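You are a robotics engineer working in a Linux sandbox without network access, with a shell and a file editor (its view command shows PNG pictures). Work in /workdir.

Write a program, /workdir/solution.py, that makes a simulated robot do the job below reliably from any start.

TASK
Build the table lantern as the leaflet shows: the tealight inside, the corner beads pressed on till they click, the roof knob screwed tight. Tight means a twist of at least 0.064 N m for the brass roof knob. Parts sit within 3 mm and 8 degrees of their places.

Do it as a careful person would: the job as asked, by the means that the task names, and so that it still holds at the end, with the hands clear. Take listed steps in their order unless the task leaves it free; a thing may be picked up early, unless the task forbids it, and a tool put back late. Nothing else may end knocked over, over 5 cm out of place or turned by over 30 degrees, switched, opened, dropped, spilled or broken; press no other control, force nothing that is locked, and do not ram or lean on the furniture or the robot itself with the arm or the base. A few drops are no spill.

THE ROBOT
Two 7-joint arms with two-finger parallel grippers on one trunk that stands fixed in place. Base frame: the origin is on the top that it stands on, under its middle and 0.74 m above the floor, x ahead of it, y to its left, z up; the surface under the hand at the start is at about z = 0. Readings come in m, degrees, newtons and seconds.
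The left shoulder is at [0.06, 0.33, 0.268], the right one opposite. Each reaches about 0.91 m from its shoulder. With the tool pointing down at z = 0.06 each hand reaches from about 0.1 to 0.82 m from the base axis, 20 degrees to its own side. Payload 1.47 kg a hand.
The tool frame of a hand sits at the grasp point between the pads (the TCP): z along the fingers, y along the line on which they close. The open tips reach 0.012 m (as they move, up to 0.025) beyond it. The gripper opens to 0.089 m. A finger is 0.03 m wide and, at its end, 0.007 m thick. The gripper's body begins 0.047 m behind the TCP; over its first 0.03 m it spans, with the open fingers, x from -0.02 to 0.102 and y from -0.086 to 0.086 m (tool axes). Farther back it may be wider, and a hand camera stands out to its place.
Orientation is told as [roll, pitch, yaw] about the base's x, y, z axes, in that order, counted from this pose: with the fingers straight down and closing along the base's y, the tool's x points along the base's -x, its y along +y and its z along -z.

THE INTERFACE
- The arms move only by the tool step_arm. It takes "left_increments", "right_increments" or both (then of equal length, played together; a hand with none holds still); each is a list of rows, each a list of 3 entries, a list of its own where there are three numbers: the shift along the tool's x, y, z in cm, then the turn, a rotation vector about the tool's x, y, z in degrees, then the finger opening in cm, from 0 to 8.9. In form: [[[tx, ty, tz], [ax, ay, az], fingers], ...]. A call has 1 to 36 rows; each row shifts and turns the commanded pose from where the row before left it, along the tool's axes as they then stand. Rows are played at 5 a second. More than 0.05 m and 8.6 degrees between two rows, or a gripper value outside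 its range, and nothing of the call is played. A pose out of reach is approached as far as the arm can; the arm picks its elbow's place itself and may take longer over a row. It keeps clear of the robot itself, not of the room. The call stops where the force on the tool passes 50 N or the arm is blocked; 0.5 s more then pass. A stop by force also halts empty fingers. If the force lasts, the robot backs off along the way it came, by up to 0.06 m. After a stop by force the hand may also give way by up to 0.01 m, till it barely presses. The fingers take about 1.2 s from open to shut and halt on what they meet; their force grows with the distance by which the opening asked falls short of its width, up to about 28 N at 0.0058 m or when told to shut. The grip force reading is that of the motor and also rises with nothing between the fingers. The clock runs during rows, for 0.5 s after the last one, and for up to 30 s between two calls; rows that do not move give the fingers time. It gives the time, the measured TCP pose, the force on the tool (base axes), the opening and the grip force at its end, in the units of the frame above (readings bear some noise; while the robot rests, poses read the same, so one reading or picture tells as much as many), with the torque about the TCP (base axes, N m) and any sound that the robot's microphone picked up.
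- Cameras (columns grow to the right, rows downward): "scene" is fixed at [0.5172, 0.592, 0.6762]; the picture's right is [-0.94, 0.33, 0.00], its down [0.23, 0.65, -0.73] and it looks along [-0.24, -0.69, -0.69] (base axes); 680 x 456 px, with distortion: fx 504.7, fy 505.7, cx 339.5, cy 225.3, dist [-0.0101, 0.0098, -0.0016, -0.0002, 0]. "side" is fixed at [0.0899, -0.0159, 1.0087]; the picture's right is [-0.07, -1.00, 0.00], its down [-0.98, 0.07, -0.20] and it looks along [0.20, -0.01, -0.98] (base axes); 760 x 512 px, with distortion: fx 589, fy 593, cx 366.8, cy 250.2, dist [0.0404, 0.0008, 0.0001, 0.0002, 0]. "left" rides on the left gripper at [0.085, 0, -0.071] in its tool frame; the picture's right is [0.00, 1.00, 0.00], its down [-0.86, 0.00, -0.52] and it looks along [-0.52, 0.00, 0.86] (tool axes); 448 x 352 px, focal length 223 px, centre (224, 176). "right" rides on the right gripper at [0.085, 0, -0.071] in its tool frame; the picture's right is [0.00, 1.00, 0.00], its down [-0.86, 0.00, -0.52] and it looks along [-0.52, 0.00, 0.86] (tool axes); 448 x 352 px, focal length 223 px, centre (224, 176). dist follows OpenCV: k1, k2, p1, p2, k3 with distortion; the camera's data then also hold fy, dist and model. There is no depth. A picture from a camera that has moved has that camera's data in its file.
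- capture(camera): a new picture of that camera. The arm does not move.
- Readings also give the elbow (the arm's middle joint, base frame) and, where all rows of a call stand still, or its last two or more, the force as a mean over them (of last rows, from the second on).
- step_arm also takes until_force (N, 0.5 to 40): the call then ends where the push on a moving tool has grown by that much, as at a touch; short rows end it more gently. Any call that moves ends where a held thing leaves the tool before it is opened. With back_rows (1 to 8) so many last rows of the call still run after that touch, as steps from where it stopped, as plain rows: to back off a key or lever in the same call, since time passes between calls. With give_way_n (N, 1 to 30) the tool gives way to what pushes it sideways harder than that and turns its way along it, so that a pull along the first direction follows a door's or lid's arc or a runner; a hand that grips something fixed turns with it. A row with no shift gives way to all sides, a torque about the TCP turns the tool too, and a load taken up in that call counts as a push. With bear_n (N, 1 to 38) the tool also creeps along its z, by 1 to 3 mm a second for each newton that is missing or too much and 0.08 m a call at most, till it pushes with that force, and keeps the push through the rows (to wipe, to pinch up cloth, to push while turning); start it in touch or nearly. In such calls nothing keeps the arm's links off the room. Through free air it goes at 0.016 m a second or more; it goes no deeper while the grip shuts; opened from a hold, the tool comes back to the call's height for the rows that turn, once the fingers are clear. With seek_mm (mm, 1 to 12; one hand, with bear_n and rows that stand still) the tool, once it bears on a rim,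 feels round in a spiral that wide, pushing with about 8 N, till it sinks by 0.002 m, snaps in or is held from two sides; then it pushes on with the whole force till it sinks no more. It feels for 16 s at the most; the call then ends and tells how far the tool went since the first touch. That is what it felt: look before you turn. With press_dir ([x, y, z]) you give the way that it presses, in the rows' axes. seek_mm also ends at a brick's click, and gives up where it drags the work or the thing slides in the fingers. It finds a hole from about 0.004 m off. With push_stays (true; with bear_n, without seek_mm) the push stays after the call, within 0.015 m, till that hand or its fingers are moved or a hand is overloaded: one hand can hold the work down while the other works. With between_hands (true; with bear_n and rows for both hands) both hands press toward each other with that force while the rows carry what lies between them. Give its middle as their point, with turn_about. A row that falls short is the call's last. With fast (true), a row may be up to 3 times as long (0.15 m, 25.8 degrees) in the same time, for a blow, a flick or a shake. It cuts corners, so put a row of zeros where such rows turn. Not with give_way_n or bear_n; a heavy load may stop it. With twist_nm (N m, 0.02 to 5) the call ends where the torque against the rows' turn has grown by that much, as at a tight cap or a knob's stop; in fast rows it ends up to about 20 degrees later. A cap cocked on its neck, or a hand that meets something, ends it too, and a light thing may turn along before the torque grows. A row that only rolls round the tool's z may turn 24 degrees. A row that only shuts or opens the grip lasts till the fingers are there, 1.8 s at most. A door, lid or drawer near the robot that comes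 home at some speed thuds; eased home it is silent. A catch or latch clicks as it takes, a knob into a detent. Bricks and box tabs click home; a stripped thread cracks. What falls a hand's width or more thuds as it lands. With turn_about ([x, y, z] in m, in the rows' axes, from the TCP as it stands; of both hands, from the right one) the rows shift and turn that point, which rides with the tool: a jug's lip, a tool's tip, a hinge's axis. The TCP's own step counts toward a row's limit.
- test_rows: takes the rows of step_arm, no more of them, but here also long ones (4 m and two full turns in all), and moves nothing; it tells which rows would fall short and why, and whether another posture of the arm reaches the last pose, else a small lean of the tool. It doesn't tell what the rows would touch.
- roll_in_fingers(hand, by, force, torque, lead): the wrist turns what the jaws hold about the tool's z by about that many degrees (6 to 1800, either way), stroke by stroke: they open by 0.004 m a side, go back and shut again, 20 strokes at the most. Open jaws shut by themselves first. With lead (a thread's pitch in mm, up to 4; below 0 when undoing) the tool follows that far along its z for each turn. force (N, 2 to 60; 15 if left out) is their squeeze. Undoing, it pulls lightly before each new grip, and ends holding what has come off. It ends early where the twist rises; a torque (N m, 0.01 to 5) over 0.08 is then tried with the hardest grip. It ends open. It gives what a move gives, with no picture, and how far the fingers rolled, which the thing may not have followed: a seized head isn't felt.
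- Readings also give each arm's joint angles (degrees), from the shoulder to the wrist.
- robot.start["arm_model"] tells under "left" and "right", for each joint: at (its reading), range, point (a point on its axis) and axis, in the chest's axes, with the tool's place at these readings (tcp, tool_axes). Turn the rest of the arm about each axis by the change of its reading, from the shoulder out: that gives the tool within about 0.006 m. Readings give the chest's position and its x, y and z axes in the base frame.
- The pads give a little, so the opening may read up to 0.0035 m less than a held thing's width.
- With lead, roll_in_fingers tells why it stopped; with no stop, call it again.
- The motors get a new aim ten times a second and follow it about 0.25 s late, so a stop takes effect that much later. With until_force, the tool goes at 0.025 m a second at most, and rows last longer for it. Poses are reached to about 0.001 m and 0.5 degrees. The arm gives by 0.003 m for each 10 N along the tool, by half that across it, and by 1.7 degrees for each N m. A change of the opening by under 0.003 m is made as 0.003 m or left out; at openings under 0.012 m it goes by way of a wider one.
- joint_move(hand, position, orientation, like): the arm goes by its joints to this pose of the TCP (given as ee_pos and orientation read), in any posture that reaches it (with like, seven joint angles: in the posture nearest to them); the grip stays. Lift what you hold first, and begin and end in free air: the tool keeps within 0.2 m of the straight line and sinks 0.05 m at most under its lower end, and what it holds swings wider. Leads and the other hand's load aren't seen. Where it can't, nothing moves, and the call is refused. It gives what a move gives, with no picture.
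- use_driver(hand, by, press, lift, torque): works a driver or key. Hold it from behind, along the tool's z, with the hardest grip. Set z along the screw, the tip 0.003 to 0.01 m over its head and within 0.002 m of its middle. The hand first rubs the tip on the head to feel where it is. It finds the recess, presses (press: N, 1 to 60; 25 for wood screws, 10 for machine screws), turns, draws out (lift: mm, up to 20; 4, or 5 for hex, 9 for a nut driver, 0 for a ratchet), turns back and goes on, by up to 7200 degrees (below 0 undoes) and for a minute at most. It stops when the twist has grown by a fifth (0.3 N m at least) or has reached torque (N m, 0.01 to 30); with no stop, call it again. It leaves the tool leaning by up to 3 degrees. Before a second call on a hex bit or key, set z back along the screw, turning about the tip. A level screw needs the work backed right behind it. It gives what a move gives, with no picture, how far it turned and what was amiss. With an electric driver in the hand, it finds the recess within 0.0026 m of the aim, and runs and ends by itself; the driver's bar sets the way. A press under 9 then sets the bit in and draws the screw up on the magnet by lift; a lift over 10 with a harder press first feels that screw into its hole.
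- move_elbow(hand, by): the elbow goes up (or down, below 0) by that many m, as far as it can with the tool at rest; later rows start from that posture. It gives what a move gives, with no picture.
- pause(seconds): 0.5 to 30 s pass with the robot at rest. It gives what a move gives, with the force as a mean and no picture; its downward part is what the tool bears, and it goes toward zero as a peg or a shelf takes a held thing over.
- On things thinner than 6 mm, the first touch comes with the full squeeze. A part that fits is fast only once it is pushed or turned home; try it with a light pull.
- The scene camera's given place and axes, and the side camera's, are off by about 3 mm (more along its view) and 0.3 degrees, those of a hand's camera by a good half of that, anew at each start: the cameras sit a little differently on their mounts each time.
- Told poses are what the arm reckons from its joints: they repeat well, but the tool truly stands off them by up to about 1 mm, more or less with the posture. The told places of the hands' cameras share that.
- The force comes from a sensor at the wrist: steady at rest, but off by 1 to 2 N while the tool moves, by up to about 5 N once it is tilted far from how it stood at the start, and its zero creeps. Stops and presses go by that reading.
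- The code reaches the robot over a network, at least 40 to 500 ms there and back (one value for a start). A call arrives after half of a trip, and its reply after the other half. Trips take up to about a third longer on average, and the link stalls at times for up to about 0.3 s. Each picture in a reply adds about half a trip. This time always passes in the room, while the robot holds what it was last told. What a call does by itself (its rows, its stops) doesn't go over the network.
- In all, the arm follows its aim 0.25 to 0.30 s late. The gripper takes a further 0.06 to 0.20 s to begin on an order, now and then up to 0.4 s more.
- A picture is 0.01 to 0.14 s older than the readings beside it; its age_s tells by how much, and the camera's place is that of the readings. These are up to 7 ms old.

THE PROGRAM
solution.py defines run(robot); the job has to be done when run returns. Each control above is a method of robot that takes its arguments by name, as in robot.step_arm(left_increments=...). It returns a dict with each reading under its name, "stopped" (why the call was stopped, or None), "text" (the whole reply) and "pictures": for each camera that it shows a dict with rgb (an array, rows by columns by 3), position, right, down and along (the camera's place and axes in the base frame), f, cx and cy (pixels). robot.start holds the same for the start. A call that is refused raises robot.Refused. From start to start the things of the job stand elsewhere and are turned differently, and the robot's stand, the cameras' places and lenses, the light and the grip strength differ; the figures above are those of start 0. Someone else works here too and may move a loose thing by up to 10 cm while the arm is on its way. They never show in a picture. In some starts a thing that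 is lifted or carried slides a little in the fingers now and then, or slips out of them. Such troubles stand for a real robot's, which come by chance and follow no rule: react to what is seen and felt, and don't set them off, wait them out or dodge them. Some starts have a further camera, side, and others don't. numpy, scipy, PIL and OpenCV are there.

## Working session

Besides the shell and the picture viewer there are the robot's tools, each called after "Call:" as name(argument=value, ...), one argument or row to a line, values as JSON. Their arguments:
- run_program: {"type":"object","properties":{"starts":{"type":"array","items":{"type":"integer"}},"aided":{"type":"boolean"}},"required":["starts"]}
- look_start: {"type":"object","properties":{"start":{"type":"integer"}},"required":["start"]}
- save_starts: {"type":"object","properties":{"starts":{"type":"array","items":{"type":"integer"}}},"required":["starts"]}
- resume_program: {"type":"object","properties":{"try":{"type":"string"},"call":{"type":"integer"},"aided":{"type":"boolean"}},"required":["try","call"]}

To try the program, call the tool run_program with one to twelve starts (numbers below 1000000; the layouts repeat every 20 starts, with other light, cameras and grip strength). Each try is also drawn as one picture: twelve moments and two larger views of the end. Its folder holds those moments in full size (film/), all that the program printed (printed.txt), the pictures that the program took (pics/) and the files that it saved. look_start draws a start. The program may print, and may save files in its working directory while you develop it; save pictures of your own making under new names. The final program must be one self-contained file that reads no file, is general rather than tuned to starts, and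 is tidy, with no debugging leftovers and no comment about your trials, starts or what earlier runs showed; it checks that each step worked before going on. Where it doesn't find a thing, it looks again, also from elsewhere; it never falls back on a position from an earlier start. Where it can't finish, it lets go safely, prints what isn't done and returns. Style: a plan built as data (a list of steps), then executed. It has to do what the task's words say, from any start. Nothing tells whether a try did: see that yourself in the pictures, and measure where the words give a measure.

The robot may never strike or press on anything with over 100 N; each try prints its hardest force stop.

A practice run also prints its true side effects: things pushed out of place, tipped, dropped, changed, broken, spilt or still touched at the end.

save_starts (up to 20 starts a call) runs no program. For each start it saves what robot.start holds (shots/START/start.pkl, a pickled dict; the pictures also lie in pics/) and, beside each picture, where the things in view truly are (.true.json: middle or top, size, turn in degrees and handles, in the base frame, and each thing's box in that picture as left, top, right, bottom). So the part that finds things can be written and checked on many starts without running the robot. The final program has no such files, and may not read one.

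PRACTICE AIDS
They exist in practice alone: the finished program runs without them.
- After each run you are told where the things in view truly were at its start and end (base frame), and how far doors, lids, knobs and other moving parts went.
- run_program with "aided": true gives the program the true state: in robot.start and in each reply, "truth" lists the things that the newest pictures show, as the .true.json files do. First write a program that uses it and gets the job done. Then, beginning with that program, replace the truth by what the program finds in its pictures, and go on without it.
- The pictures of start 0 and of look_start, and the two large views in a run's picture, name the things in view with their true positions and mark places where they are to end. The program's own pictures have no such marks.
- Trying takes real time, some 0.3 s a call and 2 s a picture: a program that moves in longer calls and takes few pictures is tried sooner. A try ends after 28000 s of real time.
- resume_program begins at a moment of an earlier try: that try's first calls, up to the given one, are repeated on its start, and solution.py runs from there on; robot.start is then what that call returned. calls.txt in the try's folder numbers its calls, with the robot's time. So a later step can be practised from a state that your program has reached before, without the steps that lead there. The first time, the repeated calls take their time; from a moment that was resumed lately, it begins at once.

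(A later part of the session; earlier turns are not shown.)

Call:
run_program(
  starts=[202,203,204,205,206,207,208,209,210,211,212,217],
)

```text
start 202: the program ran to its end; ended at 1001 s after 534 calls; force stops 0; side effects: none; picture: runs/056_start202/film.png
truly, at the start (base frame, m): lantern base middle [0.344, -0.007, 0.066], turned -6.0 degrees; brass tealight dish middle [0.105, -0.195, 0.007], turned 109.0 degrees; tealight middle [0.337, -0.367, 0.009], turned -35.0 degrees; grooved post middle [0.479, 0.246, 0.062], turned 86.0 degrees; grooved post middle [0.475, 0.192, 0.062], turned 176.0 degrees; grooved post middle [0.472, 0.138, 0.062], turned 86.0 degrees; grooved post middle [0.468, 0.084, 0.062], turned 176.0 degrees; red window panel middle [0.494, -0.157, 0.052], turned -90.0 degrees; yellow window panel middle [0.414, -0.273, 0.052], turned -90.0 degrees; green window panel middle [0.494, -0.273, 0.052], turned -90.0 degrees; blue window panel middle [0.414, -0.157, 0.052], turned -90.0 degrees; square frame middle [0.207, 0.2, 0.019], turned -67.0 degrees; copper roof middle [0.629, -0.289, 0.029], turned -92.0 degrees; white corner bead middle [0.569, 0.34, 0.008], turned -61.0 degrees; white corner bead middle [0.481, -0.056, 0.008], turned -101.0 degrees; white corner bead middle [0.242, -0.131, 0.008], turned -113.0 degrees
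truly, at the end (base frame, m): lantern base middle [0.353, -0.004, 0.066], turned -9.0 degrees; brass tealight dish middle [0.352, -0.004, 0.021], turned 37.0 degrees; tealight middle [0.352, -0.004, 0.026], turned 46.0 degrees; grooved post middle [0.411, 0.038, 0.064], turned 171.0 degrees; grooved post middle [0.312, 0.054, 0.064], turned -99.0 degrees; grooved post middle [0.295, -0.045, 0.064], turned -9.0 degrees; grooved post middle [0.394, -0.062, 0.064], turned 81.0 degrees; red window panel middle [0.304, 0.004, 0.066], turned -99.0 degrees; yellow window panel middle [0.344, -0.054, 0.066], turned -10.0 degrees; green window panel middle [0.402, -0.012, 0.066], turned -99.0 degrees; blue window panel middle [0.361, 0.045, 0.066], turned -9.0 degrees; square frame middle [0.353, -0.004, 0.119], turned -100.0 degrees; copper roof middle [0.353, -0.004, 0.145], turned -100.0 degrees; white corner bead middle [0.312, 0.054, 0.131], turned -102.0 degrees; white corner bead middle [0.295, -0.045, 0.131], turned -124.0 degrees; white corner bead middle [0.41, 0.037, 0.131], turned -92.0 degrees
The lantern is built.

start 203: the program ran to its end; ended at 1146 s after 541 calls; force stops 0; side effects: none; picture: runs/056_start203/film.png
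truly, at the start (base frame, m): lantern base middle [0.347, -0.103, 0.066], turned -91.0 degrees; brass tealight dish middle [0.21, -0.205, 0.007], turned -144.0 degrees; tealight middle [0.311, -0.247, 0.009], turned 57.0 degrees; grooved post middle [0.481, 0.18, 0.062], turned 84.0 degrees; grooved post middle [0.475, 0.126, 0.062], turned 174.0 degrees; grooved post middle [0.47, 0.072, 0.062], turned 84.0 degrees; grooved post middle [0.464, 0.018, 0.062], turned 174.0 degrees; red window panel middle [0.476, -0.3, 0.052], turned -90.0 degrees; yellow window panel middle [0.396, -0.415, 0.052], turned -90.0 degrees; green window panel middle [0.476, -0.416, 0.052], turned -90.0 degrees; blue window panel middle [0.397, -0.299, 0.052], turned -90.0 degrees; square frame middle [0.237, 0.081, 0.019], turned -63.0 degrees; copper roof middle [0.177, -0.458, 0.029], turned 5.0 degrees; white corner bead middle [0.502, -0.035, 0.008], turned 78.0 degrees; white corner bead middle [0.23, -0.064, 0.008], turned -104.0 degrees; white corner bead middle [0.594, -0.388, 0.008], turned -37.0 degrees
truly, at the end (base frame, m): lantern base middle [0.348, -0.101, 0.066], turned -91.0 degrees; brass tealight dish middle [0.348, -0.101, 0.021], turned -174.0 degrees; tealight middle [0.348, -0.102, 0.026], turned 26.0 degrees; grooved post middle [0.299, -0.05, 0.064], turned -91.0 degrees; grooved post middle [0.399, -0.052, 0.064], turned 179.0 degrees; grooved post middle [0.396, -0.153, 0.064], turned 89.0 degrees; grooved post middle [0.296, -0.15, 0.064], turned -2.0 degrees; red window panel middle [0.298, -0.1, 0.066], turned 89.0 degrees; yellow window panel middle [0.346, -0.152, 0.066], turned -1.0 degrees; green window panel middle [0.397, -0.103, 0.066],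 turned -92.0 degrees; blue window panel middle [0.349, -0.051, 0.066], turned 179.0 degrees; square frame middle [0.348, -0.102, 0.119], turned -91.0 degrees; copper roof middle [0.348, -0.102, 0.145], turned 88.0 degrees; white corner bead middle [0.396, -0.153, 0.131], turned 81.0 degrees; white corner bead middle [0.299, -0.05, 0.131], turned -143.0 degrees; white corner bead middle [0.399, -0.053, 0.131], turned 52.0 degrees
The lantern is built.

start 204: the program ran to its end; ended at 1343 s after 625 calls; force stops 0; side effects: none; picture: runs/056_start204/film.png
truly, at the start (base frame, m): lantern base middle [0.253, -0.306, 0.066], turned 95.0 degrees; brass tealight dish middle [0.446, -0.616, 0.007], turned -101.0 degrees; tealight middle [0.251, -0.502, 0.009], turned -35.0 degrees; grooved post middle [0.469, -0.004, 0.062], turned 92.0 degrees; grooved post middle [0.471, -0.058, 0.062], turned -178.0 degrees; grooved post middle [0.473, -0.112, 0.062], turned 92.0 degrees; grooved post middle [0.475, -0.166, 0.062], turned -178.0 degrees; red window panel middle [0.494, -0.397, 0.052], turned -88.0 degrees; yellow window panel middle [0.418, -0.516, 0.052], turned -88.0 degrees; green window panel middle [0.498, -0.513, 0.052], turned -88.0 degrees; blue window panel middle [0.414, -0.4, 0.052], turned -88.0 degrees; square frame middle [0.294, -0.054, 0.019], turned -103.0 degrees; copper roof middle [0.138, -0.507, 0.029], turned 83.0 degrees; white corner bead middle [0.431, -0.242, 0.008], turned -151.0 degrees; white corner bead middle [0.36, -0.47, 0.008], turned 142.0 degrees; white corner bead middle [0.387, -0.269, 0.008], turned -5.0 degrees
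truly, at the end (base frame, m): lantern base middle [0.276, -0.238, 0.066], turned 91.0 degrees; brass tealight dish middle [0.276, -0.239, 0.021], turned -103.0 degrees; tealight middle [0.276, -0.239, 0.026], turned 26.0 degrees; grooved post middle [0.326, -0.187, 0.064], turned -180.0 degrees; grooved post middle [0.225, -0.189, 0.064], turned -88.0 degrees; grooved post middle [0.227, -0.289, 0.064], turned 0.0 degrees; grooved post middle [0.327, -0.288, 0.064], turned 91.0 degrees; red window panel middle [0.227, -0.239, 0.066], turned -89.0 degrees; yellow window panel middle [0.277, -0.289, 0.066], turned 1.0 degrees; green window panel middle [0.326, -0.238, 0.066], turned -89.0 degrees; blue window panel middle [0.275, -0.188, 0.066], turned 1.0 degrees; square frame middle [0.277, -0.238, 0.119], turned -179.0 degrees; copper roof middle [0.277, -0.238, 0.145], turned 180.0 degrees; white corner bead middle [0.225, -0.189, 0.131], turned -119.0 degrees; white corner bead middle [0.325, -0.188, 0.131], turned 173.0 degrees; white corner bead middle [0.227, -0.289, 0.131], turned -33.0 degrees
red panel between its posts: the red panel is out of reach
bead 1 pressed on till it clicks: the bead is not where it was
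The lantern is built.

start 205: the program ran to its end; ended at 1164 s after 613 calls; force stops 1, the hardest at 50 N; side effects: none; picture: runs/056_start205/film.png
truly, at the start (base frame, m): lantern base middle [0.359, 0.003, 0.066], turned -77.0 degrees; brass tealight dish middle [0.184, -0.058, 0.007], turned 141.0 degrees; tealight middle [0.481, 0.035, 0.009], turned -103.0 degrees; grooved post middle [0.463, 0.298, 0.062], turned 94.0 degrees; grooved post middle [0.467, 0.245, 0.062], turned -176.0 degrees; grooved post middle [0.471, 0.191, 0.062], turned 94.0 degrees; grooved post middle [0.475, 0.137, 0.062], turned -176.0 degrees; red window panel middle [0.474, -0.182, 0.052], turned -86.0 degrees; yellow window panel middle [0.403, -0.303, 0.052], turned -86.0 degrees; green window panel middle [0.483, -0.298, 0.052], turned -86.0 degrees; blue window panel middle [0.394, -0.188, 0.052], turned -86.0 degrees; square frame middle [0.33, 0.223, 0.019], turned -77.0 degrees; copper roof middle [0.221, -0.333, 0.029], turned -120.0 degrees; white corner bead middle [0.308, 0.34, 0.008], turned 159.0 degrees; white corner bead middle [0.496, -0.032, 0.008], turned -86.0 degrees; white corner bead middle [0.173, 0.186, 0.008], turned -52.0 degrees
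truly, at the end (base frame, m): lantern base middle [0.364, 0.0, 0.066], turned -78.0 degrees; tealight middle [0.364, 0.0, 0.026], turned -121.0 degrees; grooved post middle [0.325, -0.059, 0.064], turned 12.0 degrees; grooved post middle [0.423, -0.038, 0.064], turned 103.0 degrees; grooved post middle [0.402, 0.06, 0.064], turned -168.0 degrees; grooved post middle [0.304, 0.039, 0.064], turned -78.0 degrees; red window panel middle [0.315, -0.01, 0.066], turned -78.0 degrees; yellow window panel middle [0.374, -0.049, 0.066], turned -168.0 degrees; green window panel middle [0.412, 0.011, 0.066], turned -78.0 degrees; blue window panel middle [0.353, 0.049, 0.066], turned 12.0 degrees; square frame middle [0.364, 0.0, 0.119], turned -78.0 degrees; copper roof middle [0.364, 0.0, 0.145], turned -79.0 degrees; white corner bead middle [0.304, 0.039, 0.131], turned 111.0 degrees; white corner bead middle [0.423, -0.038, 0.131], turned -103.0 degrees; white corner bead middle [0.325, -0.059, 0.131], turned -57.0 degrees; white corner bead middle [0.402, 0.06, 0.131], turned -54.0 degrees
blue panel between its posts: the blue panel has left the fingers
bead 2 pressed on till it clicks: stopped in row 1 (left hand): the force on the tool changed by as much as was asked; the commanded pose now lies on the row's line, as far along as the tool got
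bead 4 pressed on till it clicks: the bead is not where it was
The lantern is built.

start 206: the program ran to its end; ended at 1142 s after 547 calls; force stops 0; side effects: none; picture: runs/056_start206/film.png
truly, at the start (base frame, m): lantern base middle [0.347, 0.01, 0.066], turned -90.0 degrees; brass tealight dish middle [0.289, -0.122, 0.007], turned 71.0 degrees; tealight middle [0.499, 0.001, 0.009], turned -69.0 degrees; grooved post middle [0.476, 0.275, 0.062], turned 89.0 degrees; grooved post middle [0.475, 0.221, 0.062], turned 179.0 degrees; grooved post middle [0.475, 0.167, 0.062], turned 89.0 degrees; grooved post middle [0.474, 0.113, 0.062], turned 179.0 degrees; red window panel middle [0.494, -0.157, 0.052], turned -90.0 degrees; yellow window panel middle [0.414, -0.273, 0.052], turned -90.0 degrees; green window panel middle [0.494, -0.273, 0.052], turned -90.0 degrees; blue window panel middle [0.414, -0.157, 0.052], turned -90.0 degrees; square frame middle [0.194, 0.196, 0.019], turned -123.0 degrees; copper roof middle [0.222, -0.327, 0.029], turned -44.0 degrees; white corner bead middle [0.367, -0.119, 0.008], turned 101.0 degrees; white corner bead middle [0.447, -0.061, 0.008], turned 6.0 degrees; white corner bead middle [0.147, -0.053, 0.008], turned -157.0 degrees
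truly, at the end (base frame, m): lantern base middle [0.35, 0.01, 0.066], turned -92.0 degrees; brass tealight dish middle [0.35, 0.01, 0.021], turned 132.0 degrees; tealight middle [0.349, 0.009, 0.026], turned 11.0 degrees; grooved post middle [0.401, 0.059, 0.064], turned 178.0 degrees; grooved post middle [0.301, 0.062, 0.064], turned -92.0 degrees; grooved post middle [0.298, -0.038, 0.064], turned -2.0 degrees; grooved post middle [0.398, -0.041, 0.064], turned 88.0 degrees; red window panel middle [0.3, 0.012, 0.066], turned 89.0 degrees; yellow window panel middle [0.348, -0.04, 0.066], turned 178.0 degrees; green window panel middle [0.399, 0.009, 0.066], turned -92.0 degrees; blue window panel middle [0.351, 0.06, 0.066], turned -2.0 degrees; square frame middle [0.35, 0.01, 0.119], turned -92.0 degrees; copper roof middle [0.35, 0.01, 0.145], turned -3.0 degrees; white corner bead middle [0.398, -0.041, 0.131], turned 129.0 degrees; white corner bead middle [0.298, -0.038, 0.131], turned 4.0 degrees; white corner bead middle [0.301, 0.062, 0.131], turned 136.0 degrees
frame onto the rods: the frame has left the fingers
The lantern is built.

start 207: the program ran to its end; ended at 1342 s after 611 calls; force stops 0; side effects: none; picture: runs/056_start207/film.png
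truly, at the start (base frame, m): lantern base middle [0.35, 0.041, 0.066], turned -92.0 degrees; brass tealight dish middle [0.322, -0.075, 0.007], turned 163.0 degrees; tealight middle [0.221, -0.043, 0.009], turned -161.0 degrees; grooved post middle [0.445, 0.323, 0.062], turned 95.0 degrees; grooved post middle [0.451, 0.27, 0.062], turned -175.0 degrees; grooved post middle [0.456, 0.216, 0.062], turned 95.0 degrees; grooved post middle [0.461, 0.162, 0.062], turned -175.0 degrees; red window panel middle [0.494, -0.157, 0.052], turned -90.0 degrees; yellow window panel middle [0.414, -0.273, 0.052], turned -90.0 degrees; green window panel middle [0.494, -0.273, 0.052], turned -90.0 degrees; blue window panel middle [0.414, -0.157, 0.052], turned -90.0 degrees; square frame middle [0.319, 0.216, 0.019], turned -86.0 degrees; copper roof middle [0.292, -0.311, 0.029], turned -114.0 degrees; white corner bead middle [0.173, 0.143, 0.008], turned -147.0 degrees; white corner bead middle [0.502, 0.025, 0.008], turned 17.0 degrees; white corner bead middle [0.459, -0.017, 0.008], turned -37.0 degrees
truly, at the end (base frame, m): lantern base middle [0.352, 0.041, 0.066], turned -93.0 degrees; brass tealight dish middle [0.352, 0.04, 0.021], turned 101.0 degrees; tealight middle [0.352, 0.041, 0.026], turned -163.0 degrees; grooved post middle [0.4, -0.012, 0.064], turned 88.0 degrees; grooved post middle [0.405, 0.089, 0.064], turned 177.0 degrees; grooved post middle [0.304, 0.093, 0.064], turned -93.0 degrees; grooved post middle [0.3, -0.007, 0.064], turned -3.0 degrees; red window panel middle [0.302, 0.043, 0.066], turned 88.0 degrees; yellow window panel middle [0.35, -0.009, 0.066], turned -3.0 degrees; green window panel middle [0.402, 0.039, 0.066], turned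 -92.0 degrees; blue window panel middle [0.354, 0.091, 0.066], turned -3.0 degrees; square frame middle [0.352, 0.041, 0.119], turned -93.0 degrees; copper roof middle [0.352, 0.041, 0.145], turned -94.0 degrees; white corner bead middle [0.304, 0.093, 0.131], turned -150.0 degrees; white corner bead middle [0.3, -0.007, 0.131], turned 14.0 degrees; white corner bead middle [0.4, -0.011, 0.131], turned -38.0 degrees
roof onto the frame: the roof is not where it was
The lantern is built.

start 208: the program ran to its end; ended at 1326 s after 597 calls; force stops 0; side effects: none; picture: runs/056_start208/film.png
truly, at the start (base frame, m): lantern base middle [0.386, -0.193, 0.066], turned 91.0 degrees; brass tealight dish middle [0.219, -0.165, 0.007], turned -31.0 degrees; tealight middle [0.348, -0.441, 0.009], turned -6.0 degrees; grooved post middle [0.474, 0.099, 0.062], turned 88.0 degrees; grooved post middle [0.472, 0.045, 0.062], turned 178.0 degrees; grooved post middle [0.471, -0.009, 0.062], turned 88.0 degrees; grooved post middle [0.469, -0.063, 0.062], turned 178.0 degrees; red window panel middle [0.494, -0.357, 0.052], turned -90.0 degrees; yellow window panel middle [0.414, -0.473, 0.052], turned -90.0 degrees; green window panel middle [0.494, -0.473, 0.052], turned -90.0 degrees; blue window panel middle [0.414, -0.357, 0.052], turned -90.0 degrees; square frame middle [0.261, -0.012, 0.019], turned -89.0 degrees; copper roof middle [0.161, -0.486, 0.029], turned -77.0 degrees; white corner bead middle [0.261, -0.354, 0.008], turned -65.0 degrees; white corner bead middle [0.489, -0.201, 0.008], turned -74.0 degrees; white corner bead middle [0.376, 0.052, 0.008], turned 148.0 degrees
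truly, at the end (base frame, m): lantern base middle [0.351, -0.188, 0.066], turned 88.0 degrees; brass tealight dish middle [0.351, -0.189, 0.021], turned -33.0 degrees; tealight middle [0.352, -0.189, 0.026], turned 52.0 degrees; grooved post middle [0.403, -0.139, 0.064], turned 179.0 degrees; grooved post middle [0.299, -0.237, 0.064], turned -2.0 degrees; grooved post middle [0.303, -0.137, 0.064], turned -92.0 degrees; red window panel middle [0.301, -0.187, 0.066], turned -92.0 degrees; yellow window panel middle [0.35, -0.239, 0.066], turned -2.0 degrees; green window panel middle [0.402, -0.19, 0.066], turned -92.0 degrees; blue window panel middle [0.352, -0.138, 0.066], turned 178.0 degrees; square frame middle [0.351, -0.188, 0.119], turned -92.0 degrees; copper roof middle [0.352, -0.188, 0.145], turned -3.0 degrees; white corner bead middle [0.403, -0.14, 0.131], turned -35.0 degrees; white corner bead middle [0.4, -0.24, 0.131], turned -82.0 degrees; white corner bead middle [0.303, -0.137, 0.131], turned 125.0 degrees; white corner bead middle [0.3, -0.237, 0.131], turned -70.0 degrees
bead 1 pressed on till it clicks: the bead is not where it was
bead 2 pressed on till it clicks: stopped in row 1 (right hand): the force on the tool changed by as much as was asked; the commanded pose now lies on the row's line, as far along as the tool got
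bead 4 pressed on till it clicks: the bead is out of reach
The lantern is built.

start 209: the program ran to its end; ended at 1120 s after 601 calls; force stops 0; side effects: none; picture: runs/056_start209/film.png
truly, at the start (base frame, m): lantern base middle [0.232, -0.019, 0.066], turned 80.0 degrees; brass tealight dish middle [0.183, -0.314, 0.007], turned -14.0 degrees; tealight middle [0.091, -0.157, 0.009], turned 148.0 degrees; grooved post middle [0.384, 0.232, 0.062], turned 96.0 degrees; grooved post middle [0.39, 0.178, 0.062], turned -174.0 degrees; grooved post middle [0.395, 0.125, 0.062], turned 96.0 degrees; grooved post middle [0.401, 0.071, 0.062], turned -174.0 degrees; red window panel middle [0.45, -0.232, 0.052], turned -91.0 degrees; yellow window panel middle [0.367, -0.346, 0.052], turned -91.0 degrees; green window panel middle [0.447, -0.348, 0.052], turned -91.0 degrees; blue window panel middle [0.37, -0.23, 0.052], turned -91.0 degrees; square frame middle [0.206, 0.178, 0.019], turned -60.0 degrees; copper roof middle [0.247, -0.43, 0.029], turned 56.0 degrees; white corner bead middle [0.247, -0.144, 0.008], turned -67.0 degrees; white corner bead middle [0.551, -0.318, 0.008], turned 173.0 degrees; white corner bead middle [0.28, -0.199, 0.008], turned -102.0 degrees
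truly, at the end (base frame, m): lantern base middle [0.232, -0.016, 0.066], turned 81.0 degrees; brass tealight dish middle [0.232, -0.016, 0.021], turned 7.0 degrees; tealight middle [0.231, -0.016, 0.026], turned 169.0 degrees; grooved post middle [0.274, -0.073, 0.064], turned 81.0 degrees; grooved post middle [0.175, -0.058, 0.064], turned -9.0 degrees; grooved post middle [0.191, 0.041, 0.064], turned -99.0 degrees; grooved post middle [0.29, 0.026, 0.064], turned 171.0 degrees; red window panel middle [0.183, -0.008, 0.066], turned -99.0 degrees; yellow window panel middle [0.225, -0.065, 0.066], turned -9.0 degrees; green window panel middle [0.281, -0.024, 0.066], turned 81.0 degrees; blue window panel middle [0.24, 0.033, 0.066], turned -9.0 degrees; square frame middle [0.233, -0.016, 0.119], turned -99.0 degrees; copper roof middle [0.233, -0.016, 0.145], turned 80.0 degrees; white corner bead middle [0.175, -0.058, 0.131], turned -45.0 degrees; white corner bead middle [0.191, 0.041, 0.131], turned -135.0 degrees; white corner bead middle [0.29, 0.025, 0.131], turned -83.0 degrees
bead 2 pressed on till it clicks: the bead is not where it was
The lantern is built.

start 210: the program ran to its end; ended at 1090 s after 508 calls; force stops 0; side effects: none; picture: runs/056_start210/film.png
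truly, at the start (base frame, m): lantern base middle [0.343, -0.02, 0.066], turned -89.0 degrees; brass tealight dish middle [0.336, -0.163, 0.007], turned -169.0 degrees; tealight middle [0.141, -0.084, 0.009], turned 52.0 degrees; grooved post middle [0.465, 0.299, 0.062], turned 98.0 degrees; grooved post middle [0.472, 0.245, 0.062], turned -172.0 degrees; grooved post middle [0.479, 0.192, 0.062], turned 98.0 degrees; grooved post middle [0.486, 0.138, 0.062], turned -172.0 degrees; red window panel middle [0.487, -0.174, 0.052], turned -89.0 degrees; yellow window panel middle [0.408, -0.291, 0.052], turned -89.0 degrees; green window panel middle [0.488, -0.29, 0.052], turned -89.0 degrees; blue window panel middle [0.407, -0.175, 0.052], turned -89.0 degrees; square frame middle [0.256, 0.218, 0.019], turned -59.0 degrees; copper roof middle [0.201, -0.263, 0.029], turned 168.0 degrees; white corner bead middle [0.469, -0.033, 0.008], turned 52.0 degrees; white corner bead middle [0.232, -0.108, 0.008], turned 0.0 degrees; white corner bead middle [0.55, -0.282, 0.008], turned 72.0 degrees
truly, at the end (base frame, m): lantern base middle [0.348, -0.02, 0.066], turned -91.0 degrees; brass tealight dish middle [0.347, -0.02, 0.021], turned -77.0 degrees; tealight middle [0.347, -0.02, 0.026], turned 141.0 degrees; grooved post middle [0.399, 0.03, 0.064], turned 179.0 degrees; grooved post middle [0.298, 0.031, 0.064], turned -91.0 degrees; grooved post middle [0.297, -0.069, 0.064], turned -1.0 degrees; grooved post middle [0.397, -0.07, 0.064], turned 89.0 degrees; red window panel middle [0.298, -0.019, 0.066], turned 89.0 degrees; yellow window panel middle [0.347, -0.07, 0.066], turned 179.0 degrees; green window panel middle [0.397, -0.02, 0.066], turned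 -91.0 degrees; blue window panel middle [0.349, 0.03, 0.066], turned -1.0 degrees; square frame middle [0.348, -0.019, 0.119], turned -91.0 degrees; copper roof middle [0.348, -0.019, 0.145], turned 179.0 degrees; white corner bead middle [0.397, -0.07, 0.131], turned 22.0 degrees; white corner bead middle [0.297, -0.069, 0.131], turned -31.0 degrees; white corner bead middle [0.398, 0.03, 0.131], turned 129.0 degrees
The lantern is built.

start 211: the program ran to its end; ended at 1190 s after 563 calls; force stops 0; side effects: none; picture: runs/056_start211/film.png
truly, at the start (base frame, m): lantern base middle [0.233, 0.014, 0.066], turned -99.0 degrees; brass tealight dish middle [0.33, -0.287, 0.007], turned 52.0 degrees; tealight middle [0.406, -0.027, 0.009], turned -29.0 degrees; grooved post middle [0.476, 0.285, 0.062], turned 91.0 degrees; grooved post middle [0.477, 0.231, 0.062], turned -179.0 degrees; grooved post middle [0.478, 0.177, 0.062], turned 91.0 degrees; grooved post middle [0.479, 0.123, 0.062], turned -179.0 degrees; red window panel middle [0.494, -0.157, 0.052], turned -90.0 degrees; yellow window panel middle [0.414, -0.273, 0.052], turned -90.0 degrees; green window panel middle [0.494, -0.273, 0.052], turned -90.0 degrees; blue window panel middle [0.414, -0.157, 0.052], turned -90.0 degrees; square frame middle [0.262, 0.207, 0.019], turned -61.0 degrees; copper roof middle [0.215, -0.226, 0.029], turned 80.0 degrees; white corner bead middle [0.382, 0.238, 0.008], turned -40.0 degrees; white corner bead middle [0.302, -0.163, 0.008], turned 56.0 degrees; white corner bead middle [0.58, -0.262, 0.008], turned -111.0 degrees
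truly, at the end (base frame, m): lantern base middle [0.236, 0.014, 0.066], turned -100.0 degrees; brass tealight dish middle [0.235, 0.014, 0.021], turned 71.0 degrees; tealight middle [0.235, 0.014, 0.026], turned 21.0 degrees; grooved post middle [0.294, 0.055, 0.064], turned 171.0 degrees; grooved post middle [0.195, 0.072, 0.064], turned -99.0 degrees; grooved post middle [0.178, -0.027, 0.064], turned -10.0 degrees; grooved post middle [0.277, -0.044, 0.064], turned 80.0 degrees; red window panel middle [0.187, 0.022, 0.066], turned -100.0 degrees; yellow window panel middle [0.227, -0.035, 0.066], turned -10.0 degrees; green window panel middle [0.285, 0.005, 0.066], turned -100.0 degrees; blue window panel middle [0.244, 0.063, 0.066], turned -10.0 degrees; square frame middle [0.236, 0.014, 0.119], turned -100.0 degrees; copper roof middle [0.236, 0.014, 0.145], turned 170.0 degrees; white corner bead middle [0.277, -0.044, 0.131], turned -111.0 degrees; white corner bead middle [0.293, 0.055, 0.131], turned 105.0 degrees; white corner bead middle [0.178, -0.027, 0.131], turned -61.0 degrees
The lantern is built.

start 212: the program ran to its end; ended at 1223 s after 576 calls; force stops 0; side effects: none; picture: runs/056_start212/film.png
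truly, at the start (base frame, m): lantern base middle [0.218, 0.018, 0.066], turned -149.0 degrees; brass tealight dish middle [-0.009, -0.184, 0.007], turned 161.0 degrees; tealight middle [0.049, -0.103, 0.009], turned 165.0 degrees; grooved post middle [0.333, 0.318, 0.062], turned 92.0 degrees; grooved post middle [0.335, 0.264, 0.062], turned -178.0 degrees; grooved post middle [0.337, 0.21, 0.062], turned 92.0 degrees; grooved post middle [0.339, 0.156, 0.062], turned -178.0 degrees; red window panel middle [0.396, -0.185, 0.052], turned -88.0 degrees; yellow window panel middle [0.32, -0.304, 0.052], turned -88.0 degrees; green window panel middle [0.4, -0.301, 0.052], turned -88.0 degrees; blue window panel middle [0.316, -0.188, 0.052], turned -88.0 degrees; square frame middle [0.217, 0.21, 0.019], turned -90.0 degrees; copper roof middle [0.223, -0.364, 0.029], turned 177.0 degrees; white corner bead middle [0.125, 0.157, 0.008], turned 134.0 degrees; white corner bead middle [0.391, 0.018, 0.008], turned -75.0 degrees; white corner bead middle [0.387, -0.029, 0.008], turned -124.0 degrees
truly, at the end (base frame, m): lantern base middle [0.223, 0.018, 0.066], turned -150.0 degrees; brass tealight dish middle [0.223, 0.018, 0.021], turned 135.0 degrees; tealight middle [0.223, 0.018, 0.026], turned 135.0 degrees; grooved post middle [0.292, 0.0, 0.064], turned 120.0 degrees; grooved post middle [0.205, -0.05, 0.064], turned 29.0 degrees; grooved post middle [0.155, 0.036, 0.064], turned -59.0 degrees; grooved post middle [0.241, 0.087, 0.064], turned -149.0 degrees; red window panel middle [0.18, -0.007, 0.066], turned -60.0 degrees; yellow window panel middle [0.249, -0.025, 0.066], turned -150.0 degrees; green window panel middle [0.266, 0.043, 0.066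], turned -60.0 degrees; blue window panel middle [0.198, 0.061, 0.066], turned -150.0 degrees; square frame middle [0.223, 0.018, 0.119], turned -150.0 degrees; copper roof middle [0.223, 0.018, 0.145], turned -151.0 degrees; white corner bead middle [0.291, 0.0, 0.131], turned -171.0 degrees; white corner bead middle [0.241, 0.087, 0.131], turned -105.0 degrees; white corner bead middle [0.155, 0.036, 0.131], turned -158.0 degrees
The lantern is built.

start 217: the program ran to its end; ended at 1172 s after 559 calls; force stops 0; side effects: none; picture: runs/056_start217/film.png
truly, at the start (base frame, m): lantern base middle [0.338, 0.03, 0.066], turned 96.0 degrees; brass tealight dish middle [0.224, -0.222, 0.007], turned 160.0 degrees; tealight middle [0.17, 0.016, 0.009], turned -110.0 degrees; grooved post middle [0.471, 0.292, 0.062], turned 91.0 degrees; grooved post middle [0.471, 0.238, 0.062], turned -179.0 degrees; grooved post middle [0.472, 0.184, 0.062], turned 91.0 degrees; grooved post middle [0.472, 0.13, 0.062], turned -179.0 degrees; red window panel middle [0.494, -0.157, 0.052], turned -90.0 degrees; yellow window panel middle [0.414, -0.273, 0.052], turned -90.0 degrees; green window panel middle [0.494, -0.273, 0.052], turned -90.0 degrees; blue window panel middle [0.414, -0.157, 0.052], turned -90.0 degrees; square frame middle [0.266, 0.229, 0.019], turned -81.0 degrees; copper roof middle [0.242, -0.354, 0.029], turned 95.0 degrees; white corner bead middle [0.473, -0.014, 0.008], turned -39.0 degrees; white corner bead middle [0.375, 0.315, 0.008], turned 96.0 degrees; white corner bead middle [0.185, -0.041, 0.008], turned 167.0 degrees
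truly, at the end (base frame, m): lantern base middle [0.345, 0.087, 0.066], turned 96.0 degrees; brass tealight dish middle [0.345, 0.087, 0.021], turned 110.0 degrees; tealight middle [0.344, 0.086, 0.026], turned -135.0 degrees; grooved post middle [0.3, 0.032, 0.064], turned 5.0 degrees; grooved post middle [0.29, 0.132, 0.064], turned -84.0 degrees; grooved post middle [0.4, 0.042, 0.064], turned 95.0 degrees; grooved post middle [0.39, 0.142, 0.064], turned -174.0 degrees; red window panel middle [0.297, -0.04, 0.002], turned 108.0 degrees; yellow window panel middle [0.351, 0.037, 0.066], turned -174.0 degrees; green window panel middle [0.396, 0.092, 0.066], turned -84.0 degrees; blue window panel middle [0.339, 0.137, 0.066], turned 6.0 degrees; square frame middle [0.266, 0.229, 0.019], turned -81.0 degrees; copper roof middle [0.242, -0.354, 0.029], turned 95.0 degrees; white corner bead middle [0.473, -0.014, 0.008], turned -39.0 degrees; white corner bead middle [0.375, 0.315, 0.008], turned 96.0 degrees; white corner bead middle [0.185, -0.041, 0.008], turned 167.0 degrees
red panel between its posts: the red panel has left the fingers
red panel between its posts: the red panel is out of reach
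red panel between its posts: the red panel is not where it was
red panel between its posts: the red panel is out of reach
red panel between its posts: the red panel is not where it was
red panel between its posts: the red panel is nowhere to be seen
Not done: red panel between its posts; frame onto the rods; bead 1 pressed on till it clicks; bead 2 pressed on till it clicks; bead 3 pressed on till it clicks; bead 4 pressed on till it clicks; roof onto the frame; knob screwed tight; hands clear
```

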